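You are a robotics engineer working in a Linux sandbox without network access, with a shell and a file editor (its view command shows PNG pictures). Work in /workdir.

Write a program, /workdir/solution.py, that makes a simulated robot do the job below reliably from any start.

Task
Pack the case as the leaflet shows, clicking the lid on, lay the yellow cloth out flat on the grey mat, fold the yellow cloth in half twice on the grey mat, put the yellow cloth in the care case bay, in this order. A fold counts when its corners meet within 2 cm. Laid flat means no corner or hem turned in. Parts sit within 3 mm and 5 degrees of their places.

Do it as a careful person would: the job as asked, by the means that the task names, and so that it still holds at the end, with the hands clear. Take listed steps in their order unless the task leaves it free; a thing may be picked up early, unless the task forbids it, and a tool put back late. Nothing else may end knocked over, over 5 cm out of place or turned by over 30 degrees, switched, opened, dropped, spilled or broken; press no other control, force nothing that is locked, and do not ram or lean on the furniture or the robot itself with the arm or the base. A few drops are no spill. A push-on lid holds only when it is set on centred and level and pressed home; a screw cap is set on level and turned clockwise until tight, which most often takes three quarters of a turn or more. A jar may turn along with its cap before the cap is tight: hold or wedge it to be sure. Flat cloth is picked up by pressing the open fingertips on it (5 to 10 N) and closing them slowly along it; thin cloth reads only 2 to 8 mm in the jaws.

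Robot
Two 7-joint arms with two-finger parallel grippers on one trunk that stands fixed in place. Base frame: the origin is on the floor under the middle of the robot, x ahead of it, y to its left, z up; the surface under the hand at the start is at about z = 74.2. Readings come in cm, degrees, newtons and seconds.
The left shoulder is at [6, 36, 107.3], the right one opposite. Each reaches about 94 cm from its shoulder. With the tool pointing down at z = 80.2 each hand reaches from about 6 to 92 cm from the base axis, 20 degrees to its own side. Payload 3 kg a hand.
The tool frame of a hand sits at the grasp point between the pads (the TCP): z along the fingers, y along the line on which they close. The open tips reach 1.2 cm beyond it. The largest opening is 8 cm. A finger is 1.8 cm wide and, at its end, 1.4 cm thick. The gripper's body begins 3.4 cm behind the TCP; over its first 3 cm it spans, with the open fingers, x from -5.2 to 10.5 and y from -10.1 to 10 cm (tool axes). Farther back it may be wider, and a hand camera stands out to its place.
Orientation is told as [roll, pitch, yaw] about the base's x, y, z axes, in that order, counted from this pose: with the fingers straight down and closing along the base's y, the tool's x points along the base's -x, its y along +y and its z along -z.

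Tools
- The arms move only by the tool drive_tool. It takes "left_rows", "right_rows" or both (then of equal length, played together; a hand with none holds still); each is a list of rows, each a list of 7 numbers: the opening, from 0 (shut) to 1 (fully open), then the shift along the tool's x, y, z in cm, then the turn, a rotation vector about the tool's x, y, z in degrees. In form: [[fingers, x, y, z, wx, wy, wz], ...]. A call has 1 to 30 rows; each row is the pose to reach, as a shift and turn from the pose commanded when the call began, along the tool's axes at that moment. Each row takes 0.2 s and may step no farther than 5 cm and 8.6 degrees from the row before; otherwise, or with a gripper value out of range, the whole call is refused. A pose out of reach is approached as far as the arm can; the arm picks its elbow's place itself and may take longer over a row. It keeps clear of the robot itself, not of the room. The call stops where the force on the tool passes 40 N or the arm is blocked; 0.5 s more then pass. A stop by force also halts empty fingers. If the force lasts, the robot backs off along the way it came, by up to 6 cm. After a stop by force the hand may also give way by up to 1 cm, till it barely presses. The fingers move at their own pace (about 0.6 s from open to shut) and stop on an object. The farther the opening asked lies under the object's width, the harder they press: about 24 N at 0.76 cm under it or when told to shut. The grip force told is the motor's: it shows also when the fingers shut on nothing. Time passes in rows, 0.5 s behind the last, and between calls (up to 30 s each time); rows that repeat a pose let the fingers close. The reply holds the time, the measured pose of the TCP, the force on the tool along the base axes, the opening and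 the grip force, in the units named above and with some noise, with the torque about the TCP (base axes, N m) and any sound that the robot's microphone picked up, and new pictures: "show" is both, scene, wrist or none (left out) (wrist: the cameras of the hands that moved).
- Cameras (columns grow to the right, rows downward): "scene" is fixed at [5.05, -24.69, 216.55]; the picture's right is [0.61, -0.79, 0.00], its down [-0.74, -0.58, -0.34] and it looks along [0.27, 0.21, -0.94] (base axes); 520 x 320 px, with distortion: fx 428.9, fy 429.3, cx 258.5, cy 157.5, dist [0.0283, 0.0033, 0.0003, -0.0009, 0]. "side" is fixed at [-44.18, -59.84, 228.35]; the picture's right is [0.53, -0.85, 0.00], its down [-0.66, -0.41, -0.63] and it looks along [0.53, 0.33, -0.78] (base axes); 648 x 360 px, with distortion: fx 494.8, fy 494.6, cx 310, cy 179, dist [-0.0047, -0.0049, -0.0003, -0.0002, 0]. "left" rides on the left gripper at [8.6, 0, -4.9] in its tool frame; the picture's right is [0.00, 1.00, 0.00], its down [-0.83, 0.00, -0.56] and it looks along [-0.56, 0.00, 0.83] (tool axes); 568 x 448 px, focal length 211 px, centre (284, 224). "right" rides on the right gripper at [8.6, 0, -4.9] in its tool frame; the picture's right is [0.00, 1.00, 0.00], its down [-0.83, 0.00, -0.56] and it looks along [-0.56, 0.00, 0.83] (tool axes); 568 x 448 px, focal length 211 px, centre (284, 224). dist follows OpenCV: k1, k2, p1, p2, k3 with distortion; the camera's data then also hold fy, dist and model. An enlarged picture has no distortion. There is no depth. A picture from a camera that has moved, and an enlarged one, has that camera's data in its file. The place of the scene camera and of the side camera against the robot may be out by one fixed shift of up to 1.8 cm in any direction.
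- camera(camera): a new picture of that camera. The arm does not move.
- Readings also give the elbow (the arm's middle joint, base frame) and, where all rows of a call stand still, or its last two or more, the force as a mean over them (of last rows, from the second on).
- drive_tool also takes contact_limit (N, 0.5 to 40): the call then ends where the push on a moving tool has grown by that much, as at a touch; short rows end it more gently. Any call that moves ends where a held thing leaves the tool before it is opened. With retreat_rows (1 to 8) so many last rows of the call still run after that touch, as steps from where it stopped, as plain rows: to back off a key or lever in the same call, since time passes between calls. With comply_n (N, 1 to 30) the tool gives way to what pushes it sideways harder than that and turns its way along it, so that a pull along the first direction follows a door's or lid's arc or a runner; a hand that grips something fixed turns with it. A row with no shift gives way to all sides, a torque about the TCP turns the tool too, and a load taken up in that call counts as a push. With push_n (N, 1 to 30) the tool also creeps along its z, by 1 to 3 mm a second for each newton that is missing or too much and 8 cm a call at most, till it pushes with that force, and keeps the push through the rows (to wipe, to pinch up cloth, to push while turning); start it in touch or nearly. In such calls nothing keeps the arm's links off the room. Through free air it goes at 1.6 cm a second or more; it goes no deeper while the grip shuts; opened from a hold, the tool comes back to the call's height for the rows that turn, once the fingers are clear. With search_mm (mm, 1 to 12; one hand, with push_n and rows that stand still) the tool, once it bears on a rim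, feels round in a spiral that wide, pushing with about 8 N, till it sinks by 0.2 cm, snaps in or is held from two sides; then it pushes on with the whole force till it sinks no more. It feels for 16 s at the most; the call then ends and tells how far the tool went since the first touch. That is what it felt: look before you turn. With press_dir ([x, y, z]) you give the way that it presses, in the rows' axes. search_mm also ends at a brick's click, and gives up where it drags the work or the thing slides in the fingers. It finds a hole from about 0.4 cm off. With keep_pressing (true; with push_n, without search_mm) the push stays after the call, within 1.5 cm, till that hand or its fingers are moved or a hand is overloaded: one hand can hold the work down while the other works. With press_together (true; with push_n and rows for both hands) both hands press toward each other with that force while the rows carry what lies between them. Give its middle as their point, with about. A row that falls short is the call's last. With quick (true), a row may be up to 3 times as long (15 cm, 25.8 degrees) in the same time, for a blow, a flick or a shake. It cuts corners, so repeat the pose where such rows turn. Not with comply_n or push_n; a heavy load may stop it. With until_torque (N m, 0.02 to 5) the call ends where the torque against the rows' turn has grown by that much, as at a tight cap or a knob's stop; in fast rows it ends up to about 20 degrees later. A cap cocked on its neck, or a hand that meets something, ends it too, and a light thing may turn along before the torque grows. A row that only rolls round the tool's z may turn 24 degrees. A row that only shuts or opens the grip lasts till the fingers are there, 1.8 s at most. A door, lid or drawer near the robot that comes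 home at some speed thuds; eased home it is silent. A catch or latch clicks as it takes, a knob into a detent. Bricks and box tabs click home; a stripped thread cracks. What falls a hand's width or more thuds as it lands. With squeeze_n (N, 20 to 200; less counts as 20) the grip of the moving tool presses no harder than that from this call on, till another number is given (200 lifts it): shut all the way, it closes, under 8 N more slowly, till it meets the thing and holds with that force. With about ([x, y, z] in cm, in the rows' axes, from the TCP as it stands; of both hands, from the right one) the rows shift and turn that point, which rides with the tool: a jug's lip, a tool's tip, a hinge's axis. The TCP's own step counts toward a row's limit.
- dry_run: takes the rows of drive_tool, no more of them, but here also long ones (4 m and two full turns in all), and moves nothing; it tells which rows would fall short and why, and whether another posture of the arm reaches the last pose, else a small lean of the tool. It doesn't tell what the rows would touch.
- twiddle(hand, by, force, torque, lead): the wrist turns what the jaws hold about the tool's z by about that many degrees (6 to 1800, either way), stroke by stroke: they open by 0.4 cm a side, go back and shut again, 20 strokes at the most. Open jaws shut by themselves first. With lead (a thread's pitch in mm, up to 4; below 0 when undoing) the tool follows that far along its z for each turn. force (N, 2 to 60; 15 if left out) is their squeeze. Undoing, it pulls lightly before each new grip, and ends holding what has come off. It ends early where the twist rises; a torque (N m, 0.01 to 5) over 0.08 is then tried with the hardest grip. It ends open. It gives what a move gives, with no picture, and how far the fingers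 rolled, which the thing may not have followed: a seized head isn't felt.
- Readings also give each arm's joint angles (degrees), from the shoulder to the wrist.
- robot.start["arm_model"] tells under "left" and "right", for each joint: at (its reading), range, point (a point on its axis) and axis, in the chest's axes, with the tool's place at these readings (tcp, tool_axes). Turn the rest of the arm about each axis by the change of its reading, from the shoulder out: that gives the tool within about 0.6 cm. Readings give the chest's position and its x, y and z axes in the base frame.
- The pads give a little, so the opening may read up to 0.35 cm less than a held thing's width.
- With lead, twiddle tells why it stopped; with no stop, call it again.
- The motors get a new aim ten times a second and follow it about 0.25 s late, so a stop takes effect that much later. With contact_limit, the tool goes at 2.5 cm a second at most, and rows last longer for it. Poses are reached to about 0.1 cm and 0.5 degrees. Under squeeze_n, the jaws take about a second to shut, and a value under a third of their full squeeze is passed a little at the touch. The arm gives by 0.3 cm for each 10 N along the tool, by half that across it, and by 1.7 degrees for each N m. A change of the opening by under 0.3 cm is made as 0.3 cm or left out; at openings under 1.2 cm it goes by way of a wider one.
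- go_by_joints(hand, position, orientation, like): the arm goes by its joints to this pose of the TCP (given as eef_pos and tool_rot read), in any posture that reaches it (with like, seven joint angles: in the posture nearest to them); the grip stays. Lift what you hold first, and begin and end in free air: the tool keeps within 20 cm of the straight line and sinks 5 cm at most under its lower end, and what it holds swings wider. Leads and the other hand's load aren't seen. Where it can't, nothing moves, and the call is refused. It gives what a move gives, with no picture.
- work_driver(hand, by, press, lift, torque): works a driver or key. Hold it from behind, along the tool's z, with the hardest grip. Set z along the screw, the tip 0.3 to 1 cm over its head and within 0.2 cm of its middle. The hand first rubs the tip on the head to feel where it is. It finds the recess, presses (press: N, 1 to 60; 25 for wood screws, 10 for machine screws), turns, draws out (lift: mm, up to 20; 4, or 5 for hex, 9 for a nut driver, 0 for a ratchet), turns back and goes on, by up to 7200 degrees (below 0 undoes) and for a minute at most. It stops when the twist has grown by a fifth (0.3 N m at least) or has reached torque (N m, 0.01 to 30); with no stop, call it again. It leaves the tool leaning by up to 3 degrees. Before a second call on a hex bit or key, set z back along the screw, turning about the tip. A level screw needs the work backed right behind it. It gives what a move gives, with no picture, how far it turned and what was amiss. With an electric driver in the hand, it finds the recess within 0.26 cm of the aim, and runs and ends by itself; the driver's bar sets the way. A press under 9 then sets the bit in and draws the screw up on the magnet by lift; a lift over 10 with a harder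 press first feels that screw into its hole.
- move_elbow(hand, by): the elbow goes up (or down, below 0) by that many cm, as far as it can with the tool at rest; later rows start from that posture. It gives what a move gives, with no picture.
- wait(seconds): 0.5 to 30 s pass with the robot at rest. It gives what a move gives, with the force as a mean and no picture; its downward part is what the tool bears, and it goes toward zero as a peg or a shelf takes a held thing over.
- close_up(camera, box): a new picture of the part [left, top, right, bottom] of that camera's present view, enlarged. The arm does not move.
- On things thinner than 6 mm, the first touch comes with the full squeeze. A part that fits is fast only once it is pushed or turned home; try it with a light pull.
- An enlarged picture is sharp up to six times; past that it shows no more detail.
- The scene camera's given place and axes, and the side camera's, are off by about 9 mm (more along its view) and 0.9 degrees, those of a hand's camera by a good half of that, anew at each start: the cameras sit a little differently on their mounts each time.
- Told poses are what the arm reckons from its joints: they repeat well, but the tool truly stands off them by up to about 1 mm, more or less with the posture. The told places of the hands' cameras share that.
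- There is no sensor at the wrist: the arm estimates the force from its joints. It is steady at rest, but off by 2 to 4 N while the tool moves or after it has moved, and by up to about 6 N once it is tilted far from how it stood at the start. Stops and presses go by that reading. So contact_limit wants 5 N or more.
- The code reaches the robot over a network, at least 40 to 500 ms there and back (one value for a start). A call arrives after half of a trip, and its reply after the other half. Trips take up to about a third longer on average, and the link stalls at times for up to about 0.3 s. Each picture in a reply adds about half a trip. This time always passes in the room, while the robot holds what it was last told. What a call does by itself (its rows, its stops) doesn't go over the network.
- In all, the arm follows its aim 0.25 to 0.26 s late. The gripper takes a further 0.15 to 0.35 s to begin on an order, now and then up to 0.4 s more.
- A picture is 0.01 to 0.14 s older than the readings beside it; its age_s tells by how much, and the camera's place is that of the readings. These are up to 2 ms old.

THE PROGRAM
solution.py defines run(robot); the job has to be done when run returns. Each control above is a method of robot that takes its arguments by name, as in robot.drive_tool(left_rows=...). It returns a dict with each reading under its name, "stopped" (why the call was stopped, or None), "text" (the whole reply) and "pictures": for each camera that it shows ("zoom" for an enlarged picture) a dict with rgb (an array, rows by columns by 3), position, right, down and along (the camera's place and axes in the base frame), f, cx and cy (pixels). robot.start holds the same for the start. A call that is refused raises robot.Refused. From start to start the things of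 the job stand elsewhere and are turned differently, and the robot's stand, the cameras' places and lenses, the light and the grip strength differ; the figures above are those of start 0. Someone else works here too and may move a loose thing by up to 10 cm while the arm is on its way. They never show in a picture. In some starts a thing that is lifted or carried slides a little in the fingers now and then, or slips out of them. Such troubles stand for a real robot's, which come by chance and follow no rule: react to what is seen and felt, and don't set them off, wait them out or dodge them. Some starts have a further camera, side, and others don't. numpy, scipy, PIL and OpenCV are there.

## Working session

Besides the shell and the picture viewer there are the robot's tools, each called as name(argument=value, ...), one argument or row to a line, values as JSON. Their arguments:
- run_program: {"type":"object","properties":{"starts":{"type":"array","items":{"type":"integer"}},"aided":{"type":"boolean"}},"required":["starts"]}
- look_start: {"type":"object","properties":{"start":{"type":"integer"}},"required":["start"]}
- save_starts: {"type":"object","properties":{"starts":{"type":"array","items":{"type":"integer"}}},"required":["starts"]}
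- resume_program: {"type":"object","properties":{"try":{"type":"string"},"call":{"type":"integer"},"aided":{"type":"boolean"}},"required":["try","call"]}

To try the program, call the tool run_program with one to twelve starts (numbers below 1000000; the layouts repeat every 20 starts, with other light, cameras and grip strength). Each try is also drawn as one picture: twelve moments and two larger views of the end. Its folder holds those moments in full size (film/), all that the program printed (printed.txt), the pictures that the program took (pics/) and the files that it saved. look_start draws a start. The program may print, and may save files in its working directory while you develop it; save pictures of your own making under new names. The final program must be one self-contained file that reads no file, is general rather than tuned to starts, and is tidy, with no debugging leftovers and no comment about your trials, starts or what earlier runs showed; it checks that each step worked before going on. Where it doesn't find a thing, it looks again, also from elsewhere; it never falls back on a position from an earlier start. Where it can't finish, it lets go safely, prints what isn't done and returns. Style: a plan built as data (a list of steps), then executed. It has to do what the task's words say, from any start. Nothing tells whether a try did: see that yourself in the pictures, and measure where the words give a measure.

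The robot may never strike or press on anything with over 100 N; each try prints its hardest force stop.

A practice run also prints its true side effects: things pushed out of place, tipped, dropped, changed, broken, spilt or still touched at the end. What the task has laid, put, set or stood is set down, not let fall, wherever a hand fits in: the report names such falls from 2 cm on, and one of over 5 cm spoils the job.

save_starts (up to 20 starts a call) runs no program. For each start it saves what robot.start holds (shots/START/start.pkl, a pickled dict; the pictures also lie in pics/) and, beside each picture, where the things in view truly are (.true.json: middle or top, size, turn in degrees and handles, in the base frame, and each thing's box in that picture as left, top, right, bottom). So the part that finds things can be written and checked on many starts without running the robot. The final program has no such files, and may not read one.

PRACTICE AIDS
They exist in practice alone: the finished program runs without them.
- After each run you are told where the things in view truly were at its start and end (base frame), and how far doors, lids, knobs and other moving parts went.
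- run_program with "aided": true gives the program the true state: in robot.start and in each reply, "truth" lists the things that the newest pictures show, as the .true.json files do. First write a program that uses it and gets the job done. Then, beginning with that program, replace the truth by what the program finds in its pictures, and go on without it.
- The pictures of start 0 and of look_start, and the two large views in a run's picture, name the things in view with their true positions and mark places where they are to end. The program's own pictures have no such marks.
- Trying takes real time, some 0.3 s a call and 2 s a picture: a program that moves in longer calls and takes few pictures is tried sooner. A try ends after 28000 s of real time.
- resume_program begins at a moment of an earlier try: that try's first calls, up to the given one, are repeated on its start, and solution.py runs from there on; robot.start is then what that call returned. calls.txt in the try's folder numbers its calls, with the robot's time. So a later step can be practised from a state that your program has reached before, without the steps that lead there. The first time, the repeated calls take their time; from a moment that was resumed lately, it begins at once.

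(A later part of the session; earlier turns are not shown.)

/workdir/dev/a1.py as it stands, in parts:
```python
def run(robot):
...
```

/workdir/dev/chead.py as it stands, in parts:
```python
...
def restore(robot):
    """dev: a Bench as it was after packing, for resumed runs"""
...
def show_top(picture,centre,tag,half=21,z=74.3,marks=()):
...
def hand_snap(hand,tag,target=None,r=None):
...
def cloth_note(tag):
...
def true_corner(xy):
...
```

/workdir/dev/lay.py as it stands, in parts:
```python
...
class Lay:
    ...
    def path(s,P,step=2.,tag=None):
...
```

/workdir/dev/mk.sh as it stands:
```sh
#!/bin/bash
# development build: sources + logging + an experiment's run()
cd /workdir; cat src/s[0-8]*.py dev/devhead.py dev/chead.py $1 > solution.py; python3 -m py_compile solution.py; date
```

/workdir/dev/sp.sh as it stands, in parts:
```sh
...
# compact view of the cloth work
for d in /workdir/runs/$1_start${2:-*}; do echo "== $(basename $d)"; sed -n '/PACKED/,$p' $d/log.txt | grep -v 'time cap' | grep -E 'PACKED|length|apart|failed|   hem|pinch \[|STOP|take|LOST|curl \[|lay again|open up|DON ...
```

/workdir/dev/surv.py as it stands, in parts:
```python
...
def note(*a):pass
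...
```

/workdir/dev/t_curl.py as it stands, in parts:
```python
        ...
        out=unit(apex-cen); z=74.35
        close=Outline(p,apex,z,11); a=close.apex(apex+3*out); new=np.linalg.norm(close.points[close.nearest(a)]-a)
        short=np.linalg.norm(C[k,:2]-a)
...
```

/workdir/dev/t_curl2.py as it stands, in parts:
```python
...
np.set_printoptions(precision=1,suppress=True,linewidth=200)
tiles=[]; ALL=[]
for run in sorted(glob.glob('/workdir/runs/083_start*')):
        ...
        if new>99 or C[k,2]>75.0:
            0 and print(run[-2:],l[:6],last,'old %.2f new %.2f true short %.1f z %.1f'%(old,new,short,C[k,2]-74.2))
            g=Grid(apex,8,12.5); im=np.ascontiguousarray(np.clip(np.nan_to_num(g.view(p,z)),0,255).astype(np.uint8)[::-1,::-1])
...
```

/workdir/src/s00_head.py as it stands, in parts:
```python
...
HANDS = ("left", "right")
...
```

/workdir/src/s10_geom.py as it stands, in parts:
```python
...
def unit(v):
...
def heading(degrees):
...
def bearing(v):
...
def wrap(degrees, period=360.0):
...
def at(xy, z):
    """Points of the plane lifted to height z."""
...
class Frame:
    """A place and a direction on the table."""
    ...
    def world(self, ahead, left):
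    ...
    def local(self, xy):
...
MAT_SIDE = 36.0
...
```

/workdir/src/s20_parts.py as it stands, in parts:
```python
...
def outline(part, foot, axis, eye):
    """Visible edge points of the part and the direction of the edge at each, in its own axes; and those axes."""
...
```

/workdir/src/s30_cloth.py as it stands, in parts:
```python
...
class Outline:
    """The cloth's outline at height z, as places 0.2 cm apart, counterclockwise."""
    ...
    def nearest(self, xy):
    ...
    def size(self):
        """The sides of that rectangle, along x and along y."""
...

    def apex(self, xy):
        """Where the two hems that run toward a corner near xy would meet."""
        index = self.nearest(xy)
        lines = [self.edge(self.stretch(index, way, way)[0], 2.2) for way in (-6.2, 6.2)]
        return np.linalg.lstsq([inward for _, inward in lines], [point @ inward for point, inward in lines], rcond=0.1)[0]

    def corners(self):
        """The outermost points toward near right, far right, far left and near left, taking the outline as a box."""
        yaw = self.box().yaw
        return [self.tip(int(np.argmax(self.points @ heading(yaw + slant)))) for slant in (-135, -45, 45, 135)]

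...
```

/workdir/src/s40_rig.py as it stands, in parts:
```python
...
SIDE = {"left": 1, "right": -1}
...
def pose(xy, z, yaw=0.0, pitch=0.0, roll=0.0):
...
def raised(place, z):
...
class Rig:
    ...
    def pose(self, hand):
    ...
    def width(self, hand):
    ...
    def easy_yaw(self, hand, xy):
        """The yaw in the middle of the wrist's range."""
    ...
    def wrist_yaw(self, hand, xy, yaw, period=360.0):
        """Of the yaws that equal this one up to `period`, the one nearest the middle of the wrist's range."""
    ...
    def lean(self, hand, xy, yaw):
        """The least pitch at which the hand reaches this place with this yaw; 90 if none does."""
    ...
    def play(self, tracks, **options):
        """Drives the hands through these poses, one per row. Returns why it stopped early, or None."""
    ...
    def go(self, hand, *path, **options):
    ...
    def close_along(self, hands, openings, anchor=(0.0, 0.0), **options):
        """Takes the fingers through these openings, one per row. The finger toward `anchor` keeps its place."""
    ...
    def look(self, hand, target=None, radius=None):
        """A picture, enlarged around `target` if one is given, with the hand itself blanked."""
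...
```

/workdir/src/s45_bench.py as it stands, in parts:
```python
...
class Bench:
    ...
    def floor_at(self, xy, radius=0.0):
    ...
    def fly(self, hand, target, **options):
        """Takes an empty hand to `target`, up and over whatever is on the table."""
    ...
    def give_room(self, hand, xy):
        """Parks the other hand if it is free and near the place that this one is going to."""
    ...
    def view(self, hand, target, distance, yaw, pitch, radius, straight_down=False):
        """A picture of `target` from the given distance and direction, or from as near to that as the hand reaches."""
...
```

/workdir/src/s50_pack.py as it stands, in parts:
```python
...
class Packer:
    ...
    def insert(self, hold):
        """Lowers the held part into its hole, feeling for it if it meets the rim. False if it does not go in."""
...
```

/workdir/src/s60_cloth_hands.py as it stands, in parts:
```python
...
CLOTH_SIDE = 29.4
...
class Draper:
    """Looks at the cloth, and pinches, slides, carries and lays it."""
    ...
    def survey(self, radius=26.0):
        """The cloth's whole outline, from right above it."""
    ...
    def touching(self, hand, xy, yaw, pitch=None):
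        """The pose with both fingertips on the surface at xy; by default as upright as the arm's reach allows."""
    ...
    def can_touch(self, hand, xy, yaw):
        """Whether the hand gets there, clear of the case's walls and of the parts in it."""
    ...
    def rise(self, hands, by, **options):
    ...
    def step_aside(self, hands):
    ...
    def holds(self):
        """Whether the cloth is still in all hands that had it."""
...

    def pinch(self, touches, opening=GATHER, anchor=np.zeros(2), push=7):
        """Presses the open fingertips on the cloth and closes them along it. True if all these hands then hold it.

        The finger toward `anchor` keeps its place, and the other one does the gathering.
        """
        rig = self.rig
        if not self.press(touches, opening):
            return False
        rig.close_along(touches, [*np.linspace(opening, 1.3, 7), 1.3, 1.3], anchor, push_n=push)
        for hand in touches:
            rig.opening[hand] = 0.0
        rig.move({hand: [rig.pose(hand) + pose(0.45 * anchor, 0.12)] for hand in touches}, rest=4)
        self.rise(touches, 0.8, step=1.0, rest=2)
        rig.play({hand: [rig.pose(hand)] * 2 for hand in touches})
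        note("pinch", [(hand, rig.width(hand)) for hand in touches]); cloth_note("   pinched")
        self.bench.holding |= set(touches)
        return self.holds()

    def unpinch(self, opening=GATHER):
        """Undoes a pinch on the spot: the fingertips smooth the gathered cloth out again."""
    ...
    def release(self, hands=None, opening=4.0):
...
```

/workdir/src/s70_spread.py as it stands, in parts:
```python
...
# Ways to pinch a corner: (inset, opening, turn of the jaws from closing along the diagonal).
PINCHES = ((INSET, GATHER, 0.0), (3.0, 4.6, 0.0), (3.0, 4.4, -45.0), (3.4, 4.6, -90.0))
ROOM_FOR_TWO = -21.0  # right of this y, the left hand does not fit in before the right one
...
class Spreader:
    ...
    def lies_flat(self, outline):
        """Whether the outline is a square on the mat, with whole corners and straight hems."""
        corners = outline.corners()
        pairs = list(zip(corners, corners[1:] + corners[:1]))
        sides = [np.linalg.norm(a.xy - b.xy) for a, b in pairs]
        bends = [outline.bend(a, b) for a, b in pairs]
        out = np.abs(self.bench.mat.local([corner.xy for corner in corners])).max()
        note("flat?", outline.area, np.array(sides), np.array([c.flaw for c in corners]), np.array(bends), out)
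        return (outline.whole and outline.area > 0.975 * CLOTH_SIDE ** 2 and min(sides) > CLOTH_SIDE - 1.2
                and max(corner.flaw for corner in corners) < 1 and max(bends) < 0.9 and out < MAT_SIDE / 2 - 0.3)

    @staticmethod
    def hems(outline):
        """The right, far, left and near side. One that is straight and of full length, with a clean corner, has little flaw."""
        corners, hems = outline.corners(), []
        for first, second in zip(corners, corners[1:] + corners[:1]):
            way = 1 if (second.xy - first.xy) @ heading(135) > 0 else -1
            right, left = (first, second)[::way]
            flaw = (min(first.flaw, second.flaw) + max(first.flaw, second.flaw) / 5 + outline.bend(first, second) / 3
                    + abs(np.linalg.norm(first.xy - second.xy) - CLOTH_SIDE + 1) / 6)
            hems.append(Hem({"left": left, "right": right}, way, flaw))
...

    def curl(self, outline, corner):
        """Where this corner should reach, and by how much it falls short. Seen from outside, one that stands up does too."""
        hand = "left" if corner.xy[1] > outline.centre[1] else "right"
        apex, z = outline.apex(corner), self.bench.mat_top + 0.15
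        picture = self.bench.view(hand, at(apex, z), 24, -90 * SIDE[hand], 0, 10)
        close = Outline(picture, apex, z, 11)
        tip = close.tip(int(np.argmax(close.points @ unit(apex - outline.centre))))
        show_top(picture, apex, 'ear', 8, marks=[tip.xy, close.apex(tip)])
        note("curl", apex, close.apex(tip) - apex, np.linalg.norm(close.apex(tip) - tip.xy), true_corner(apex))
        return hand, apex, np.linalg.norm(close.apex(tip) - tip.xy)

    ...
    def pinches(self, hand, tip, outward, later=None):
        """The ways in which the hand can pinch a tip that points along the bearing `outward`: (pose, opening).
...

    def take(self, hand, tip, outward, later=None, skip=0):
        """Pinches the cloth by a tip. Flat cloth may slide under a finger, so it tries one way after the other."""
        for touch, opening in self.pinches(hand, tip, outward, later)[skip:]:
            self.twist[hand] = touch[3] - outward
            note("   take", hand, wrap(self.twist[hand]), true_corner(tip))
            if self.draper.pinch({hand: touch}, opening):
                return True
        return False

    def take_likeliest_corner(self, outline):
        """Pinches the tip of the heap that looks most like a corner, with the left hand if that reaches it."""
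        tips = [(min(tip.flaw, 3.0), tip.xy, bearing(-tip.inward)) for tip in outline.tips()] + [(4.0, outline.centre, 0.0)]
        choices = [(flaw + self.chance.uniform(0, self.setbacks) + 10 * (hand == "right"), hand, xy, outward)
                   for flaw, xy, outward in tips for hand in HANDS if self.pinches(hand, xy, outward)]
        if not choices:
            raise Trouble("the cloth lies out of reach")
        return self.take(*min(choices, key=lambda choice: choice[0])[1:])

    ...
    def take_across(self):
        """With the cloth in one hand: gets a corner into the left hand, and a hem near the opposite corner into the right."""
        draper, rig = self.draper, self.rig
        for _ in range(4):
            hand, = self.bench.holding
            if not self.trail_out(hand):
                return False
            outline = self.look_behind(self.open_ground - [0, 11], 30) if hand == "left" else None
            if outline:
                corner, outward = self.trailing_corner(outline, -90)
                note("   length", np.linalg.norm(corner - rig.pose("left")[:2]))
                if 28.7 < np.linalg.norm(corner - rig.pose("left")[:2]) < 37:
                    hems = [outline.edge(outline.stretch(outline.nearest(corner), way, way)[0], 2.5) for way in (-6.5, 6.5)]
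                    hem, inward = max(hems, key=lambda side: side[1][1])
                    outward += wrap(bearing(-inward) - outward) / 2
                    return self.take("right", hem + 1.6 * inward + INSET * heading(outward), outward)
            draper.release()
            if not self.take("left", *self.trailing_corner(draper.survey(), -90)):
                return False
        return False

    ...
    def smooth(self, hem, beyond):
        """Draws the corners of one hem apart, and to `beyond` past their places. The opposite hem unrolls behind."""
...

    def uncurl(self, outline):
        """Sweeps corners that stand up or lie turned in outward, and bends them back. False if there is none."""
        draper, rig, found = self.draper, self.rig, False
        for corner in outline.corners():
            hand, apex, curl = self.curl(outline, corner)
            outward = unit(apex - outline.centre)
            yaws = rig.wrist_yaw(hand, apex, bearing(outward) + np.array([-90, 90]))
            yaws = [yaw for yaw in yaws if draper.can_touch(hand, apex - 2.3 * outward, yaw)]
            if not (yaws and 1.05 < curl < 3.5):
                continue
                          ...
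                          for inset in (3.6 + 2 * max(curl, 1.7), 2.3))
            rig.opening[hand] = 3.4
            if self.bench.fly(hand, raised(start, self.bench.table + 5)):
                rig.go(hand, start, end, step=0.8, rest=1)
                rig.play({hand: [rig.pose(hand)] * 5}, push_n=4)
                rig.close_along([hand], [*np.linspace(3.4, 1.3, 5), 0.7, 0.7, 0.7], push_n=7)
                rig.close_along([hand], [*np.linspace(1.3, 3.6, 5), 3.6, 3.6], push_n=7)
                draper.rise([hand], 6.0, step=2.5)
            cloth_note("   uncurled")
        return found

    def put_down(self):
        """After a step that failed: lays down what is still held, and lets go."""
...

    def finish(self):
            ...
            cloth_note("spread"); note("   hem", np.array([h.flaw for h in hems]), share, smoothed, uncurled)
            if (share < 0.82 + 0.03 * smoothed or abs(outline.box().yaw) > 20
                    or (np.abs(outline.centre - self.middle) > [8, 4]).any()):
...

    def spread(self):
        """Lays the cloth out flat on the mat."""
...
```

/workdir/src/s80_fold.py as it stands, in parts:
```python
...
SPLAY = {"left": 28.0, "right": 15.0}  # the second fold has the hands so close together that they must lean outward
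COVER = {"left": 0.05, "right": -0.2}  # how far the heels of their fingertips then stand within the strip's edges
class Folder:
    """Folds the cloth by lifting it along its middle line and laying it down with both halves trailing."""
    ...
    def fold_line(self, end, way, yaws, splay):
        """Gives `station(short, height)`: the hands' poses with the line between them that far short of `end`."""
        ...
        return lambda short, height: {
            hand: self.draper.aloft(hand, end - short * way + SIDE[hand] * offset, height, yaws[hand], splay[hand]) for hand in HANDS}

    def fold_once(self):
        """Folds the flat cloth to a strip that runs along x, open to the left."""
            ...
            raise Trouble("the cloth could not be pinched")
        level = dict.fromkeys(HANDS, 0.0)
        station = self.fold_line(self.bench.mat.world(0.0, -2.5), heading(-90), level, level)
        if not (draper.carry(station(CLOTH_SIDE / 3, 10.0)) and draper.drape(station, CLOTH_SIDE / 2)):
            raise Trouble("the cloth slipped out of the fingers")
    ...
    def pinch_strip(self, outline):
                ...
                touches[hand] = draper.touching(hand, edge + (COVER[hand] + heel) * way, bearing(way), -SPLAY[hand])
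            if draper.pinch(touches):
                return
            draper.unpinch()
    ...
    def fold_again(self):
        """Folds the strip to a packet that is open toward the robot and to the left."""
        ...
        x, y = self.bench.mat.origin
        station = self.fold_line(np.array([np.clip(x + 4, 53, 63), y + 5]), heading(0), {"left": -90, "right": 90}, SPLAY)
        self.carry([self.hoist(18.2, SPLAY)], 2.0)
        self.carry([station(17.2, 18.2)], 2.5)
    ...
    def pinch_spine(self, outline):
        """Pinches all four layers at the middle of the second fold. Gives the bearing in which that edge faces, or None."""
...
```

View /workdir/v/s.png

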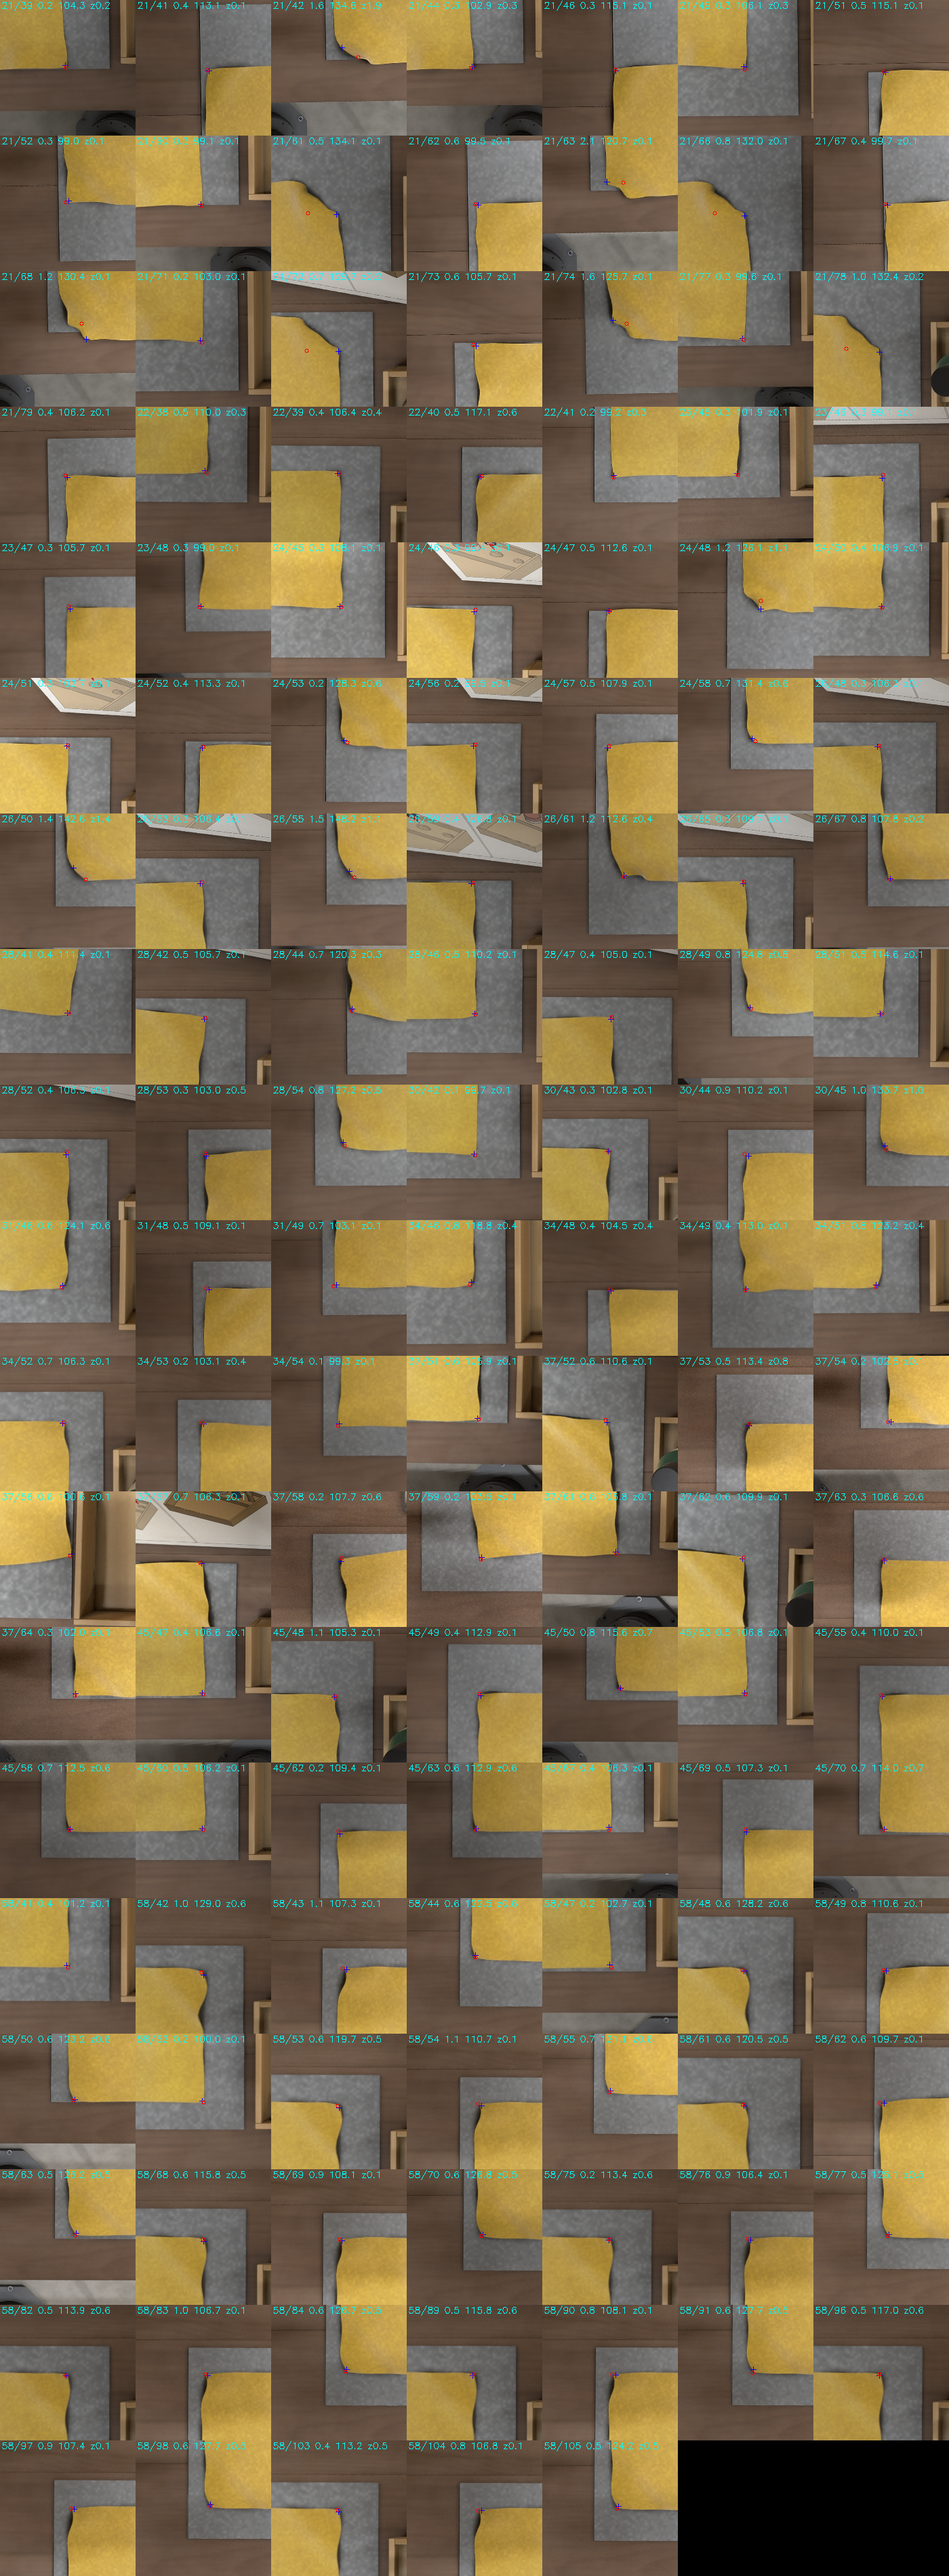

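```bash
cd /workdir; python3 - <<'E'
s=open('dev/t_curl.py').read()
s=s.replace("a=close.apex(apex+3*out); new=np.linalg.norm(close.points[close.nearest(a)]-a)","""yaw=wrap(bearing(np.array([C[1]-C[0]+C[2]-C[3]])[0][:2]),90.)
        F=Frame(apex,yaw); sg=np.sign(F.local(apex+out)); Q=F.local(close.points)*sg
        off=[np.median(Q[(Q[:,1-i]<-3.5)&(Q[:,1-i]>-8.5)&(Q[:,i]>-3.5),i]) for i in (0,1)]
        a=F.world(*(np.array(off)*sg)); new=(sum(off)-Q.sum(1).max())/2**.5; ALL.append((new,old,C[k,2]-74.2,np.linalg.norm(C[k,:2]-a),run[-2:]+'/%d'%last))""")
s=s.replace("tiles=[]","tiles=[]; ALL=[]").replace("            print(run[-2:]","            0 and print(run[-2:]")
s+="""
ALL.sort(key=lambda a:-a[0]); print(len(ALL))
for a in ALL[:32]: print('%.2f %.2f z%.1f d%.1f %s'%a,end=' | ')
print(np.percentile([a[0] for a in ALL],[0,10,50,75]))
"""
open('dev/t_curl2.py','w').write(s)
E
python3 dev/t_curl2.py
```

```text
160
3.08 0.51 z0.1 d5.7 21/61 | 2.95 0.82 z0.1 d5.6 21/66 | 2.73 1.01 z0.2 d5.9 21/78 | 2.69 0.73 z0.2 d5.7 21/72 | 2.29 1.98 z0.1 d3.7 21/80 | 2.04 1.16 z0.1 d3.4 21/68 | 1.98 1.56 z1.9 d1.5 21/42 | 1.82 1.60 z0.1 d3.1 21/74 | 1.57 1.25 z1.1 d1.9 24/48 | 1.55 1.21 z0.4 d1.4 26/61 | 1.52 1.52 z1.1 d0.9 26/55 | 1.45 1.41 z1.4 d0.9 26/50 | 1.11 0.72 z0.3 d0.9 28/44 | 1.10 0.22 z0.6 d1.0 24/53 | 1.05 2.12 z0.1 d2.6 21/63 | 1.02 1.01 z1.0 d0.4 30/45 | 0.98 0.80 z0.5 d0.7 28/54 | 0.95 0.83 z0.5 d0.8 28/49 | 0.91 0.59 z0.1 d0.8 37/52 | 0.90 1.06 z0.1 d0.5 58/43 | 0.89 0.79 z0.1 d0.6 58/49 | 0.82 0.68 z0.6 d0.6 24/58 | 0.77 1.06 z0.1 d0.4 58/54 | 0.76 0.57 z0.5 d0.5 58/70 | 0.74 0.84 z0.1 d0.4 58/104 | 0.74 0.51 z0.5 d0.3 58/63 | 0.73 0.85 z0.1 d0.4 58/90 | 0.73 0.57 z0.5 d0.5 58/91 | 0.72 0.60 z0.5 d0.4 58/98 | 0.71 0.63 z0.5 d0.4 58/84 | 0.70 0.60 z0.1 d0.6 37/62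 | 0.70 0.93 z0.1 d0.4 58/69 | [-0.2 -0.   0.3  0.7]
```

```bash
cd /workdir; for s in 21 24 26 28 37 58 34 45 30; do grep 'flat?' runs/083_start$s/log.txt | cut -c1-7,18-200 | sed "s/^/$s /; s/  */ /g"; done | head -50
```

```text
21 541.7 837.95 [28.9 26.64 27.09 28.71] [0.44 0.51 1.82 2.18] [0.25 0.31 1.69 1.18] 16.42
21 632.5 850.72 [29. 28.18 28. 28.54] [0.5 0.42 1.08 1.19] [0.23 0.49 1.17 0.49] 18.9
21 678.4 866.59 [29.22 28.8 28.78 28.56] [0.44 0.25 0.79 0.79] [0.27 0.48 0.79 0.28] 17.92
21 1036.1 843.24 [27.59 26.61 25.39 29.03] [0.46 5.72 0.72 3.79] [2.17 1.77 0.47 2.96] 18.61
21 1109.1 837.75 [25.44 29.17 28.59 25.44] [0.4 3.45 0.35 3.17] [0.36 3.17 2.74 0.44] 16.79
21 1188.2 845.84 [25.78 29.12 25.58 28.89] [0.33 3.41 0.34 3.6 ] [0.41 3.16 0.49 2.77] 17.87
24 674.6 857.37 [29. 28.8 28.02 28.28] [0.2 0.26 0.46 0.82] [0.4 0.47 0.62 0.55] 17.13
24 714.7 871.69 [29.41 28.79 28.57 29.11] [0.2 0.27 0.45 0.53] [0.26 0.48 0.47 0.46] 16.44
26 856.6 846.67 [28.74 29.2 27.54 27.58] [1.02 0.4 0.28 2.92] [0.4 0.38 1.35 1.25] 18.71
26 928.1 844.93 [28.78 29.01 27.55 27.97] [0.91 0.41 0.08 1.92] [0.43 0.36 1.08 1.01] 16.76
26 972.0 864.28 [29.01 28.84 28.76 28.92] [0.66 0.38 0.4 0.49] [0.45 0.39 0.78 0.4 ] 16.82
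28 709.2 864.55 [28.77 29.38 28.68 28.02] [0.4 0.24 0.72 1.95] [0.54 0.48 0.76 0.82] 18.3
28 747.1 864.05 [28.64 29.34 28.73 28.34] [0.39 0.3 0.67 0.88] [0.46 0.55 0.36 0.7 ] 18.49
28 787.3 859.66 [28.81 29.19 28.18 28.25] [0.35 0.47 0.6 0.86] [0.55 0.52 0.39 0.6 ] 16.04
37 954.1 855.59 [28.28 27.83 28.78 28.78] [0.55 1.78 0.21 1.39] [1.01 0.59 0.53 0.54] 17.55
37 997.7 863.11 [28.49 28.5 28.82 28.86] [0.48 1.73 0.27 1.06] [0.79 0.86 0.49 0.43] 17.88
37 1040.7 861.79 [28.15 28.23 29.15 28.78] [0.57 1.47 0.24 1.18] [0.8 0.65 0.56 0.59] 17.9
58 591.1 832.69 [28.18 27.98 27.49 28.66] [0.24 0.64 1.52 0.35] [0.31 1.04 0.95 0.37] 16.57
58 633.5 861.09 [28.81 28.13 28.73 29.15] [0.23 0.45 1.24 0.39] [0.34 0.78 0.74 0.22] 17.95
58 699.7 826.51 [28.29 27.63 27.6 28.65] [0.26 0.44 0.92 0.26] [0.18 0.92 1.27 0.34] 16.58
58 841.1 858.79 [28.98 28.5 28.47 28.71] [0.22 0.33 0.64 0.6 ] [0.24 0.65 0.77 0.24] 17.54
58 923.1 853.97 [29.15 28.8 28.28 28.42] [0.19 0.54 0.8 0.52] [0.26 0.52 0.79 0.27] 16.15
58 1008.5 856.36 [29.19 28.98 28.28 28.4 ] [0.21 0.54 0.67 0.57] [0.22 0.48 0.73 0.23] 15.84
58 1089.9 855.61 [29.18 28.83 28.29 28.43] [0.24 0.53 0.81 0.55] [0.23 0.4 0.84 0.32] 15.96
58 1174.6 857.19 [29.22 28.98 28.29 28.37] [0.25 0.33 0.72 0.44] [0.22 0.5 0.75 0.21] 15.92
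58 1259.8 857.47 [29.23 28.96 28.28 28.38] [0.24 0.31 0.66 0.52] [0.2 0.55 0.76 0.21] 15.84
58 1344.7 855.9 [29.21 28.76 28.28 28.52] [0.38 0.46 0.89 0.45] [0.21 0.45 0.74 0.27] 15.66
34 747.9 848.23 [28.72 29.02 29.01 27.95] [0.3 0.62 0.45 0.37] [0.72 0.25 0.46 0.34] 18.03
34 793.0 856.54 [28.74 28.56 29.27 29.09] [0.46 0.49 0.3 0.34] [0.61 0.29 0.27 0.21] 15.95
45 926.4 830.22 [27.68 27.53 28.52 28.72] [0.41 1.17 0.62 0.08] [0.88 0.53 0.49 0.32] 16.71
45 970.2 857.37 [28.79 28.8 28.94 28.86] [0.4 0.38 0.52 0.36] [0.44 0.39 0.39 0.28] 15.28
45 1059.4 864.37 [28.98 29. 29.03 28.96] [0.4 0.31 0.51 0.24] [0.4 0.45 0.25 0.22] 15.71
45 1143.3 866.77 [29.01 28.86 29.36 29.17] [0.29 0.29 0.38 0.25] [0.32 0.25 0.43 0.2 ] 17.59
30 647.6 862.27 [29.03 28.78 28.58 28.81] [0.3 0.4 0.64 0.34] [0.29 0.44 0.56 0.32] 16.24
```

```bash
cd /workdir; cat > dev/sub.py <<'E'
def sub(p,pairs):
    s=open(p).read()
    for a,b in pairs:
        if isinstance(a,tuple):
            assert s.count(a[0])==1,(p,a[0],s.count(a[0]))
            i=s.index(a[0]); j=s.index(a[1],i+1) if a[1] else len(s); s=s[:i]+b+s[j:]
        else:
            assert s.count(a)==1,(p,a,s.count(a))
            s=s.replace(a,b)
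    open(p,'w').write(s)
E
python3 - <<'E'
import sys; sys.path.insert(0,'dev')
from sub import sub
sub('src/s30_cloth.py',[(('    def apex(self','    def corners(self'),'''    def apex(self, guess, signs):
        """Where two hems would meet, and by how much the outline falls short of that.

        They run along the axes of the frame `guess` and end near its origin; `signs` gives the quadrant in which they point.
        """
        local = guess.local(self.points) * signs
        hems = [local[(np.abs(local[:, 1 - axis] + 6) < 2.5) & (local[:, axis] > -3.5), axis] for axis in (0, 1)]
        offsets = np.array([np.median(hem) if len(hem) else 3.0 for hem in hems])
        return guess.world(*offsets * signs), (offsets.sum() - local.sum(1).max()) / np.sqrt(2)

''')])
sub('src/s70_spread.py',[
('(3.0, 4.6, 0.0), (3.0, 4.4, -45.0)','(3.0, 4.4, -45.0), (3.0, 4.6, 0.0)'),
(('        return (outline.whole and outline.area > 0.975','    @staticmethod\n    def hems'),'''        return (outline.whole and outline.area > 0.98 * CLOTH_SIDE ** 2 and min(sides) > CLOTH_SIDE - 1.5
                and max(corner.flaw for corner in corners) < 2 and max(bends) < 1 and out < MAT_SIDE / 2 - 0.1)

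'''),
(('    def curl(self','    # steps'),'''    def ears(self, outline):
        """The corners that are turned in, or that stand up and seem so from outside: (hand, place, shortfall)."""
        box, z, found = outline.box(), self.bench.mat_top + 0.15, []
        for signs in np.array([(-1, -1), (1, -1), (1, 1), (-1, 1)]):
            hand = "left" if signs[1] > 0 else "right"
            guess = box.world(*signs * (outline.size() / 2 - 0.4))
            picture = self.bench.view(hand, at(guess, z), 24, -90 * SIDE[hand], 0, 10)
            apex, short = Outline(picture, guess, z, 11).apex(Frame(guess, box.yaw), signs)
            if short > 0.9: show_top(picture, apex, 'ear %.1f' % short, 8, marks=[apex])
            note("curl", apex, short, true_corner(apex))
            if short > 1.2:
                found.append((hand, apex, short))
        return found

'''),
(('    def take(self','    def take_likeliest'),'''    def take(self, hand, tip, outward, later=None, skip=0, on_outline=True):
        """Pinches the cloth by a tip. Flat cloth may slide under a finger, so it tries one way after the other."""
        for attempt in range(skip, len(PINCHES) + skip):
            ways = self.pinches(hand, tip, outward, later)
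            if not ways:
                break
            touch, opening = ways[attempt % len(ways)]
            self.twist[hand] = touch[3] - outward
            note("   take", hand, wrap(self.twist[hand]), true_corner(tip))
            if self.draper.pinch({hand: touch}, opening):
                return True
            self.draper.release([hand], 2.0)
            if on_outline:
                tip = self.find_again(hand, tip, outward)
        return False

    def find_again(self, hand, tip, outward):
        """Where a tip lies after a pinch has shifted it, as the hand above it sees it."""
        z = self.bench.floor_at(tip) + 0.3
        try:
            points = Outline(self.rig.look(hand, at(tip, z), 9), tip, z, 10).points
        except Trouble:
            return tip
        near = points[np.linalg.norm(points - tip, axis=1) < 4.0]
        return near[np.argmax(near @ heading(outward))] if len(near) else tip

'''),
("        return self.take(*min(choices, key=lambda choice: choice[0])[1:])","        return self.take(*min(choices, key=lambda choice: choice[0])[1:], skip=1)"),
('INSET * heading(outward), outward)\n','INSET * heading(outward), outward, on_outline=False)\n'),
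(('    def uncurl(self','            rig.opening[hand] = 3.4'),'''    def uncurl(self, hand, apex, short, outward):
        """Sweeps a corner that stands up or lies turned in outward, and bends it back."""
        draper, rig = self.draper, self.rig
        yaws = rig.wrist_yaw(hand, apex, bearing(outward) + np.array([-90, 90]))
        yaws = [yaw for yaw in yaws if draper.can_touch(hand, apex - 2.3 * outward, yaw)]
        if not yaws or short > 3.5:
            return
        yaw = min(yaws, key=lambda yaw: abs(yaw - rig.easy_yaw(hand, apex)))
        pitch = rig.lean(hand, apex - 2.3 * outward, yaw)
        start, end = (draper.touching(hand, apex - inset * outward, yaw, pitch) + pose((0, 0), 0.4)
                      for inset in (3.6 + 2 * max(short, 1.7), 2.3))
'''),
(('            rig.opening[hand] = 3.4','    def put_down'),'''        rig.opening[hand] = 3.4
        self.bench.give_room(hand, start)
        if self.bench.fly(hand, raised(start, self.bench.table + 5)):
            rig.go(hand, start, end, step=0.8, rest=1)
            rig.play({hand: [rig.pose(hand)] * 5}, push_n=4)
            rig.close_along([hand], [*np.linspace(3.4, 1.3, 5), 0.7, 0.7, 0.7], push_n=7)
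            rig.close_along([hand], [*np.linspace(1.3, 3.6, 5), 3.6, 3.6], push_n=7)
            draper.rise([hand], 6.0, step=2.5)
        cloth_note("   uncurled")

'''),
(('            if (share < 0.82 + 0.03 * smoothed','    def spread(self'),'''            if (share < min(0.82 + 0.03 * smoothed, 0.93) or abs(outline.box().yaw) > 20
                    or (np.abs(outline.centre - self.middle) > [8, 4]).any()):
                return False
            nearly_flat = smoothed > 1 and share > 0.97
            ears = self.ears(outline) if nearly_flat else []
            if nearly_flat and not ears and self.lies_flat(outline):
                return True
            if ears and uncurled < 2:
                for hand, apex, short in ears:
                    self.uncurl(hand, apex, short, unit(apex - outline.centre))
                uncurled += 1
            elif smoothed < 5:
                way = -way or min(far, near, key=lambda hem: hem.flaw).way
                self.smooth(far if way > 0 else near, 3.0 if not smoothed or ears or share < 0.955 else 0.0)
                smoothed, uncurled = smoothed + 1, min(uncurled, 1)
            else:
                return False

'''),
])
sub('src/s60_cloth_hands.py',[
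('anchor=np.zeros(2), push=7):','anchor=np.zeros(2), push=7, least=None):'),
('''        The finger toward `anchor` keeps its place, and the other one does the gathering.
''','''        The finger toward `anchor` keeps its place, and the other one does the gathering.
        `least` gives, for hands that need several layers, the thickness that shows that they have them.
'''),
('''        return self.holds()

    def unpinch''','''        return self.holds() and all(rig.width(hand) > (least or {}).get(hand, 0.13) for hand in touches)

    def unpinch''')])
sub('src/s80_fold.py',[
('''        level = dict.fromkeys(HANDS, 0.0)
        station = self.fold_line(self.bench.mat.world(0.0, -2.5), heading(-90), level, level)
''','''        station = self.fold_line(self.bench.mat.world(0.0, -2.5), heading(-90), dict.fromkeys(HANDS, 0.0),
                                 lambda hand, height: np.interp(height, [5, 10], [0, 20]))
'''),
('height, yaws[hand], splay[hand]) for hand in HANDS}\n\n    def fold_once','height, yaws[hand], splay(hand, height))\n            for hand in HANDS}\n\n    def fold_once'),
('{"left": -90, "right": 90}, SPLAY)','{"left": -90, "right": 90},\n                                 lambda hand, _: SPLAY[hand])'),
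])
E
grep -n 'bared\|edge_from\|look 5[0-9]\|DONE' runs/083_start22/log.txt | head -20 | cut -c1-120; awk '$2>585 && $2<645' runs/083_start22/calls.txt | tr '\n' ';'; ls dev/c9.py; grep -l COVER dev/*.py; tail -40 dev/c9.py
```

```text
10:  45.5   69 DONE find the mat and calibrate the cameras
14:  59.9   90 DONE find the case
22:  66.3  132 DONE find the parts
37: 138.1  219 DONE pack the wax tin
55: 207.2  312 DONE pack the red lid
66: 243.1  366 DONE pack the polish bottle
77: 279.1  425 DONE pack the rouge stick
88: 315.4  472 DONE pack the wax brush
146: 548.2 1039 DONE lay the cloth out flat on the mat
159: 593.0 1149 DONE fold the cloth in half
163: 601.9 1159    bared 0.00 0.00 [[36.2,1.9,0.4],[36.7,1.7,0.1],[66.0,1.7,0.1],[65.6,1.8,0.8]] 0.51 0.9 {01:0.6,23:0.8
167: 612.0 1189    bared 1.33 0.78 [[36.4,1.3,0.4],[36.7,1.7,0.1],[66.0,1.7,0.1],[65.3,1.2,0.8]] 0.52 1.1 {01:0.6,23:1.1
175: 658.5 1295    bared 0.00 0.38 [[37.0,1.7,0.6],[37.8,2.1,0.1],[64.9,2.2,0.1],[64.8,1.6,0.8]] 0.49 1.4 {01:1.0,23:0.9
179: 668.6 1313    bared 1.07 1.20 [[37.2,1.4,0.6],[37.7,2.1,0.1],[64.9,2.2,0.1],[64.8,1.2,0.8]] 0.5 1.5 {01:1.0,23:1.2}
192: 747.9 1467    look 50 right
196: 747.9 1468 DONE fold the cloth in half again
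198: 752.0 1472    look 51 right
200: 755.9 1477    look 52 right
209: 779.5 1536    look 53 right
214: 781.1 1539    look 54 right
275 585.3 s drive_tool;276 586.8 s drive_tool;277 590.4 s drive_tool;278 593.0 s drive_tool;279 593.2 s close_up;280 597.1 s drive_tool;281 601.9 s drive_tool;282 602.0 s close_up;283 603.7 s drive_tool;284 605.6 s drive_tool;285 607.3 s drive_tool;286 608.6 s drive_tool;287 609.9 s drive_tool;288 612.0 s drive_tool;289 612.2 s close_up;290 616.9 s drive_tool;291 621.0 s drive_tool;292 621.2 s close_up;293 623.8 s drive_tool;294 627.3 s drive_tool;295 630.1 s drive_tool;296 632.0 s drive_tool;297 633.7 s drive_tool;298 637.2 s drive_tool;299 639.4 s drive_tool;300 640.7 s drive_tool;301 641.7 s drive_tool;302 643.2 s drive_tool;303 644.3 s drive_tool;dev/c9.py
TRY='066_start9'
def run(robot):
    bench=restore(robot); dr=Draper(bench); f=Folder(dr); rig=bench.rig; dr.last_seen=bench.mat.origin
    o=dr.survey(); f.fold_once(o); o=dr.survey(20); dims(o,'STRIP')
    nr,fr,fl,nl=(c.xy for c in o.corners()); back,across=o.edge((nr+fr)/2); z=bench.mat_top+.25; yaw=bearing(across)
    bench.park('left')
    def trial(dx,splay,cover):
        xy=back+[dx,0]; p=bench.view('right',at(xy,z),13,yaw,10,6,straight_down=True); xy=Outline(p,xy,z,8).edge(xy)[0]
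        heel=0.9*np.cos(np.radians(splay))-TIP*np.sin(np.radians(splay))
        C0=cloth_truth(); t=dr.touching('right',xy+(cover+heel)*across,yaw,-splay)
        dr.press({'right':t},GATHER); hand_snap('right','%d %.2f'%(splay,cover),rig.pose('right')[:3]-[0,0,1],5)
        rig.close_along(['right'],[*np.linspace(5,1.6,7),1.6,1.6],push_n=7)
        C1=cloth_truth(); note('TRIAL',xy,splay,cover,'moved',(C1-C0)[:,0]); hand_snap('right','%d %.2f'%(splay,cover),rig.pose('right')[:3]-[0,0,1],5)
        rig.close_along(['right'],[*np.linspace(1.6,5.3,6),5.3,5.3],push_n=7); dr.rise(['right'],6.,step=2.5); cloth_note('  undone')
    trial(0,15,-0.4); trial(-7.35,28,-0.1); trial(7.35,5,-0.9); trial(0,28,-0.5)
```

```bash
cd /workdir; python3 - <<'E'
import sys; sys.path.insert(0,'dev')
from sub import sub
sub('src/s80_fold.py',[('            if draper.pinch(touches):\n                return','            if draper.pinch(touches, least={"left": 0.29}):\n                return')])
E
cat > dev/e1.py <<'E'
TRY='083_start22'
COVER['right']=0.1
def run(robot):
    bench=restore(robot); dr=Draper(bench); f=Folder(dr); rig=bench.rig; dr.last_seen=bench.mat.origin+[0,3]
    dr.step_aside(['right']); dr.survey(21)
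    ca=rig.close_along
    def spy(hands,o,*a,**k):
        if o[0]>3:
            for h in hands: hand_snap(h,h+' before',rig.pose(h)[:3]-[0,0,1],5)
        ca(hands,o,*a,**k)
        if o[0]>3:
            for h in hands: hand_snap(h,h+' after',rig.pose(h)[:3]-[0,0,1],5)
    rig.close_along=spy
    f.fold_again(); note('PACKET')
    f.pinch_spine(dr.outline); hand_snap('right','held',rig.pose('right')[:3]-[0,0,1],5)
E
dev/mk.sh dev/e1.py
```

```text
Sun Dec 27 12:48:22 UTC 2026
```

resume_program(
  try="083_start22",
  call=292,
  aided=true,
)

```text
start 22: the program ran to its end; ended at 732 s after 54 calls; force stops 0; side effects: care cloth is still touched; picture: runs/087_start22/film.png
truly, at the start (base frame, cm): polish bottle middle [33.0, 26.7, 78.4], turned -7.0 degrees; wax tin middle [34.6, 38.3, 75.8], turned -123.0 degrees; rouge stick middle [49.3, 21.5, 77.0], turned -122.0 degrees; wax brush middle [46.2, 16.4, 77.8], turned -159.0 degrees; red lid middle [36.5, 18.2, 74.6], turned -36.0 degrees; yellow cloth middle [63.2, 24.0, 75.8], its own corners [[60.5, 36.4, 74.1], [61.2, 26.9, 74.1], [71.1, 18.2, 74.1], [72.2, 18.9, 74.1]], 23% lying open; grey mat top [51.0, -8.5, 74.2], turned -90.0 degrees; care case bay top [44.1, -41.0, 74.6], turned -90.0 degrees; pine care case middle [48.0, -41.0, 75.7], turned -90.0 degrees; leaflet middle [83.3, -40.1, 87.3], turned -98.0 degrees
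truly, at the end (base frame, cm): polish bottle middle [58.1, -32.4, 78.9], turned -7.0 degrees; wax tin middle [58.0, -39.0, 76.4], turned 16.0 degrees; rouge stick middle [58.0, -45.0, 77.6], turned -123.0 degrees; wax brush middle [58.0, -49.9, 78.4], turned 172.0 degrees; red lid middle [58.0, -39.0, 77.9], turned -136.0 degrees; yellow cloth middle [51.8, -4.2, 74.8], its own corners [[47.3, 4.0, 75.0], [45.5, 2.8, 74.5], [45.4, 2.9, 74.4], [46.0, 2.7, 74.3]], 23% lying open; grey mat top [51.0, -8.5, 74.2], turned -90.0 degrees; care case bay top [44.1, -41.0, 74.6], turned -90.0 degrees; pine care case middle [48.0, -41.0, 75.7], turned -90.0 degrees; leaflet middle [83.3, -40.1, 87.3], turned -98.0 degrees
```

```bash
cd /workdir; grep -v ' look' runs/087_start22/log.txt | cut -c1-250 | sed 's/array//g; s/  */ /g; s/np.float64//g'
```

```text
 621.2 1013 restored 083_start22 Frame(origin=([51.13, -8.42]), yaw=0.0)
 636.2 1024 line 6.66 0.78
 636.2 1024 bared 0.00 0.78 [[36.4,1.3,0.4],[36.7,1.7,0.1],[66.0,1.7,0.1],[65.3,1.2,0.8]] 0.52 1.1 {01:0.6,23:1.1}
 658.6 1042 press ('l', ([ 51.03, 1.51, -90.46, -28. ]), ([ 0.06, -0.19, 0.15]), (5.2)) ('r', ([ 50.81, -12.09, 91.32, -15. ]), ([-0.07, 0. , 0.16]), (2.2))
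 666.9 1077 pinch [('left', 0.34), ('right', 0.25)]
 666.9 1077 pinched [[38.1,1.8,0.4],[38.8,2.2,0.1],[63.9,1.3,0.1],[63.6,0.7,0.7]] 0.45 2.8 {01:0.9,23:0.9}
 673.3 1107 hung [[35.3,2.6,4.3],[37.3,3.2,4.0],[37.8,3.5,3.7],[38.9,2.9,4.3]] 0.07 18.7 {01:2.1,02:2.7,12:0.7,03:3.6,13:1.7,23:1.4}
 677.8 1132 laid [[42.8,3.2,0.7],[42.9,3.2,0.2],[43.0,3.4,0.2],[43.8,3.4,0.1]] 0.23 3.3 {01:0.5,02:0.6,12:0.2,03:1.2,13:0.9,23:0.8}
 683.5 1154 toppled [[43.9,3.6,0.7],[44.0,3.6,0.2],[44.1,3.8,0.2],[44.8,3.6,0.1]] 0.25 2.8 {01:0.5,02:0.6,12:0.2,03:1.1,13:0.8,23:0.7}
 694.5 1169 measure size [15.25 14.94] area 223.96 sides [14.47 14.59 14.48 14.42] flaw [0.23 0.45 0.3 0.4 ] bend [0.23 0.41 0.25 0.28] [[43.6, -10.6], [58.1, -11.1], [58.6, 3.5], [44.2, 3.8]]
 694.5 1169 measure [[43.9,3.6,0.7],[44.0,3.6,0.2],[44.1,3.8,0.2],[44.8,3.6,0.1]] 0.26 1.6 {01:0.5,02:0.6,12:0.2,03:1.1,13:0.8,23:0.7}
 694.5 1169 excess [0.55 0.24] 0.98
 708.5 1191 squared [[45.2,2.2,0.9],[45.3,2.1,0.2],[45.5,2.6,0.2],[46.1,2.6,0.1]] 0.27 0.9 {01:0.7,02:0.9,12:0.5,03:1.3,13:0.9,23:0.6}
 714.5 1199 measure size [15.4 14.8] area 219.56 sides [14.13 14.21 14.38 14.36] flaw [0.32 0.37 0.24 0.41] bend [0.12 0.39 0.47 0.45] [[45.1, -11.9], [59.2, -11.9], [59.8, 2.3], [45.4, 2.4]]
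 714.5 1199 measure [[45.2,2.2,0.9],[45.3,2.1,0.2],[45.5,2.6,0.2],[46.1,2.6,0.1]] 0.27 0.9 {01:0.7,02:0.9,12:0.5,03:1.3,13:0.9,23:0.6}
 714.5 1199 excess [0.7 0.1] 0.96
 714.5 1199 PACKET
 723.7 1217 press ('r', ([58.51, -4.78, 86.69, 0. ]), ([ 0.05, -0.05, 0.18]), (4.1))
 731.6 1254 pinch [('right', 0.28)]
 731.6 1254 pinched [[47.3,4.0,0.7],[45.5,2.8,0.3],[45.5,2.9,0.2],[46.0,2.7,0.1]] 0.23 4.4 {01:2.2,02:2.2,12:0.1,03:1.9,13:0.5,23:0.5}
```

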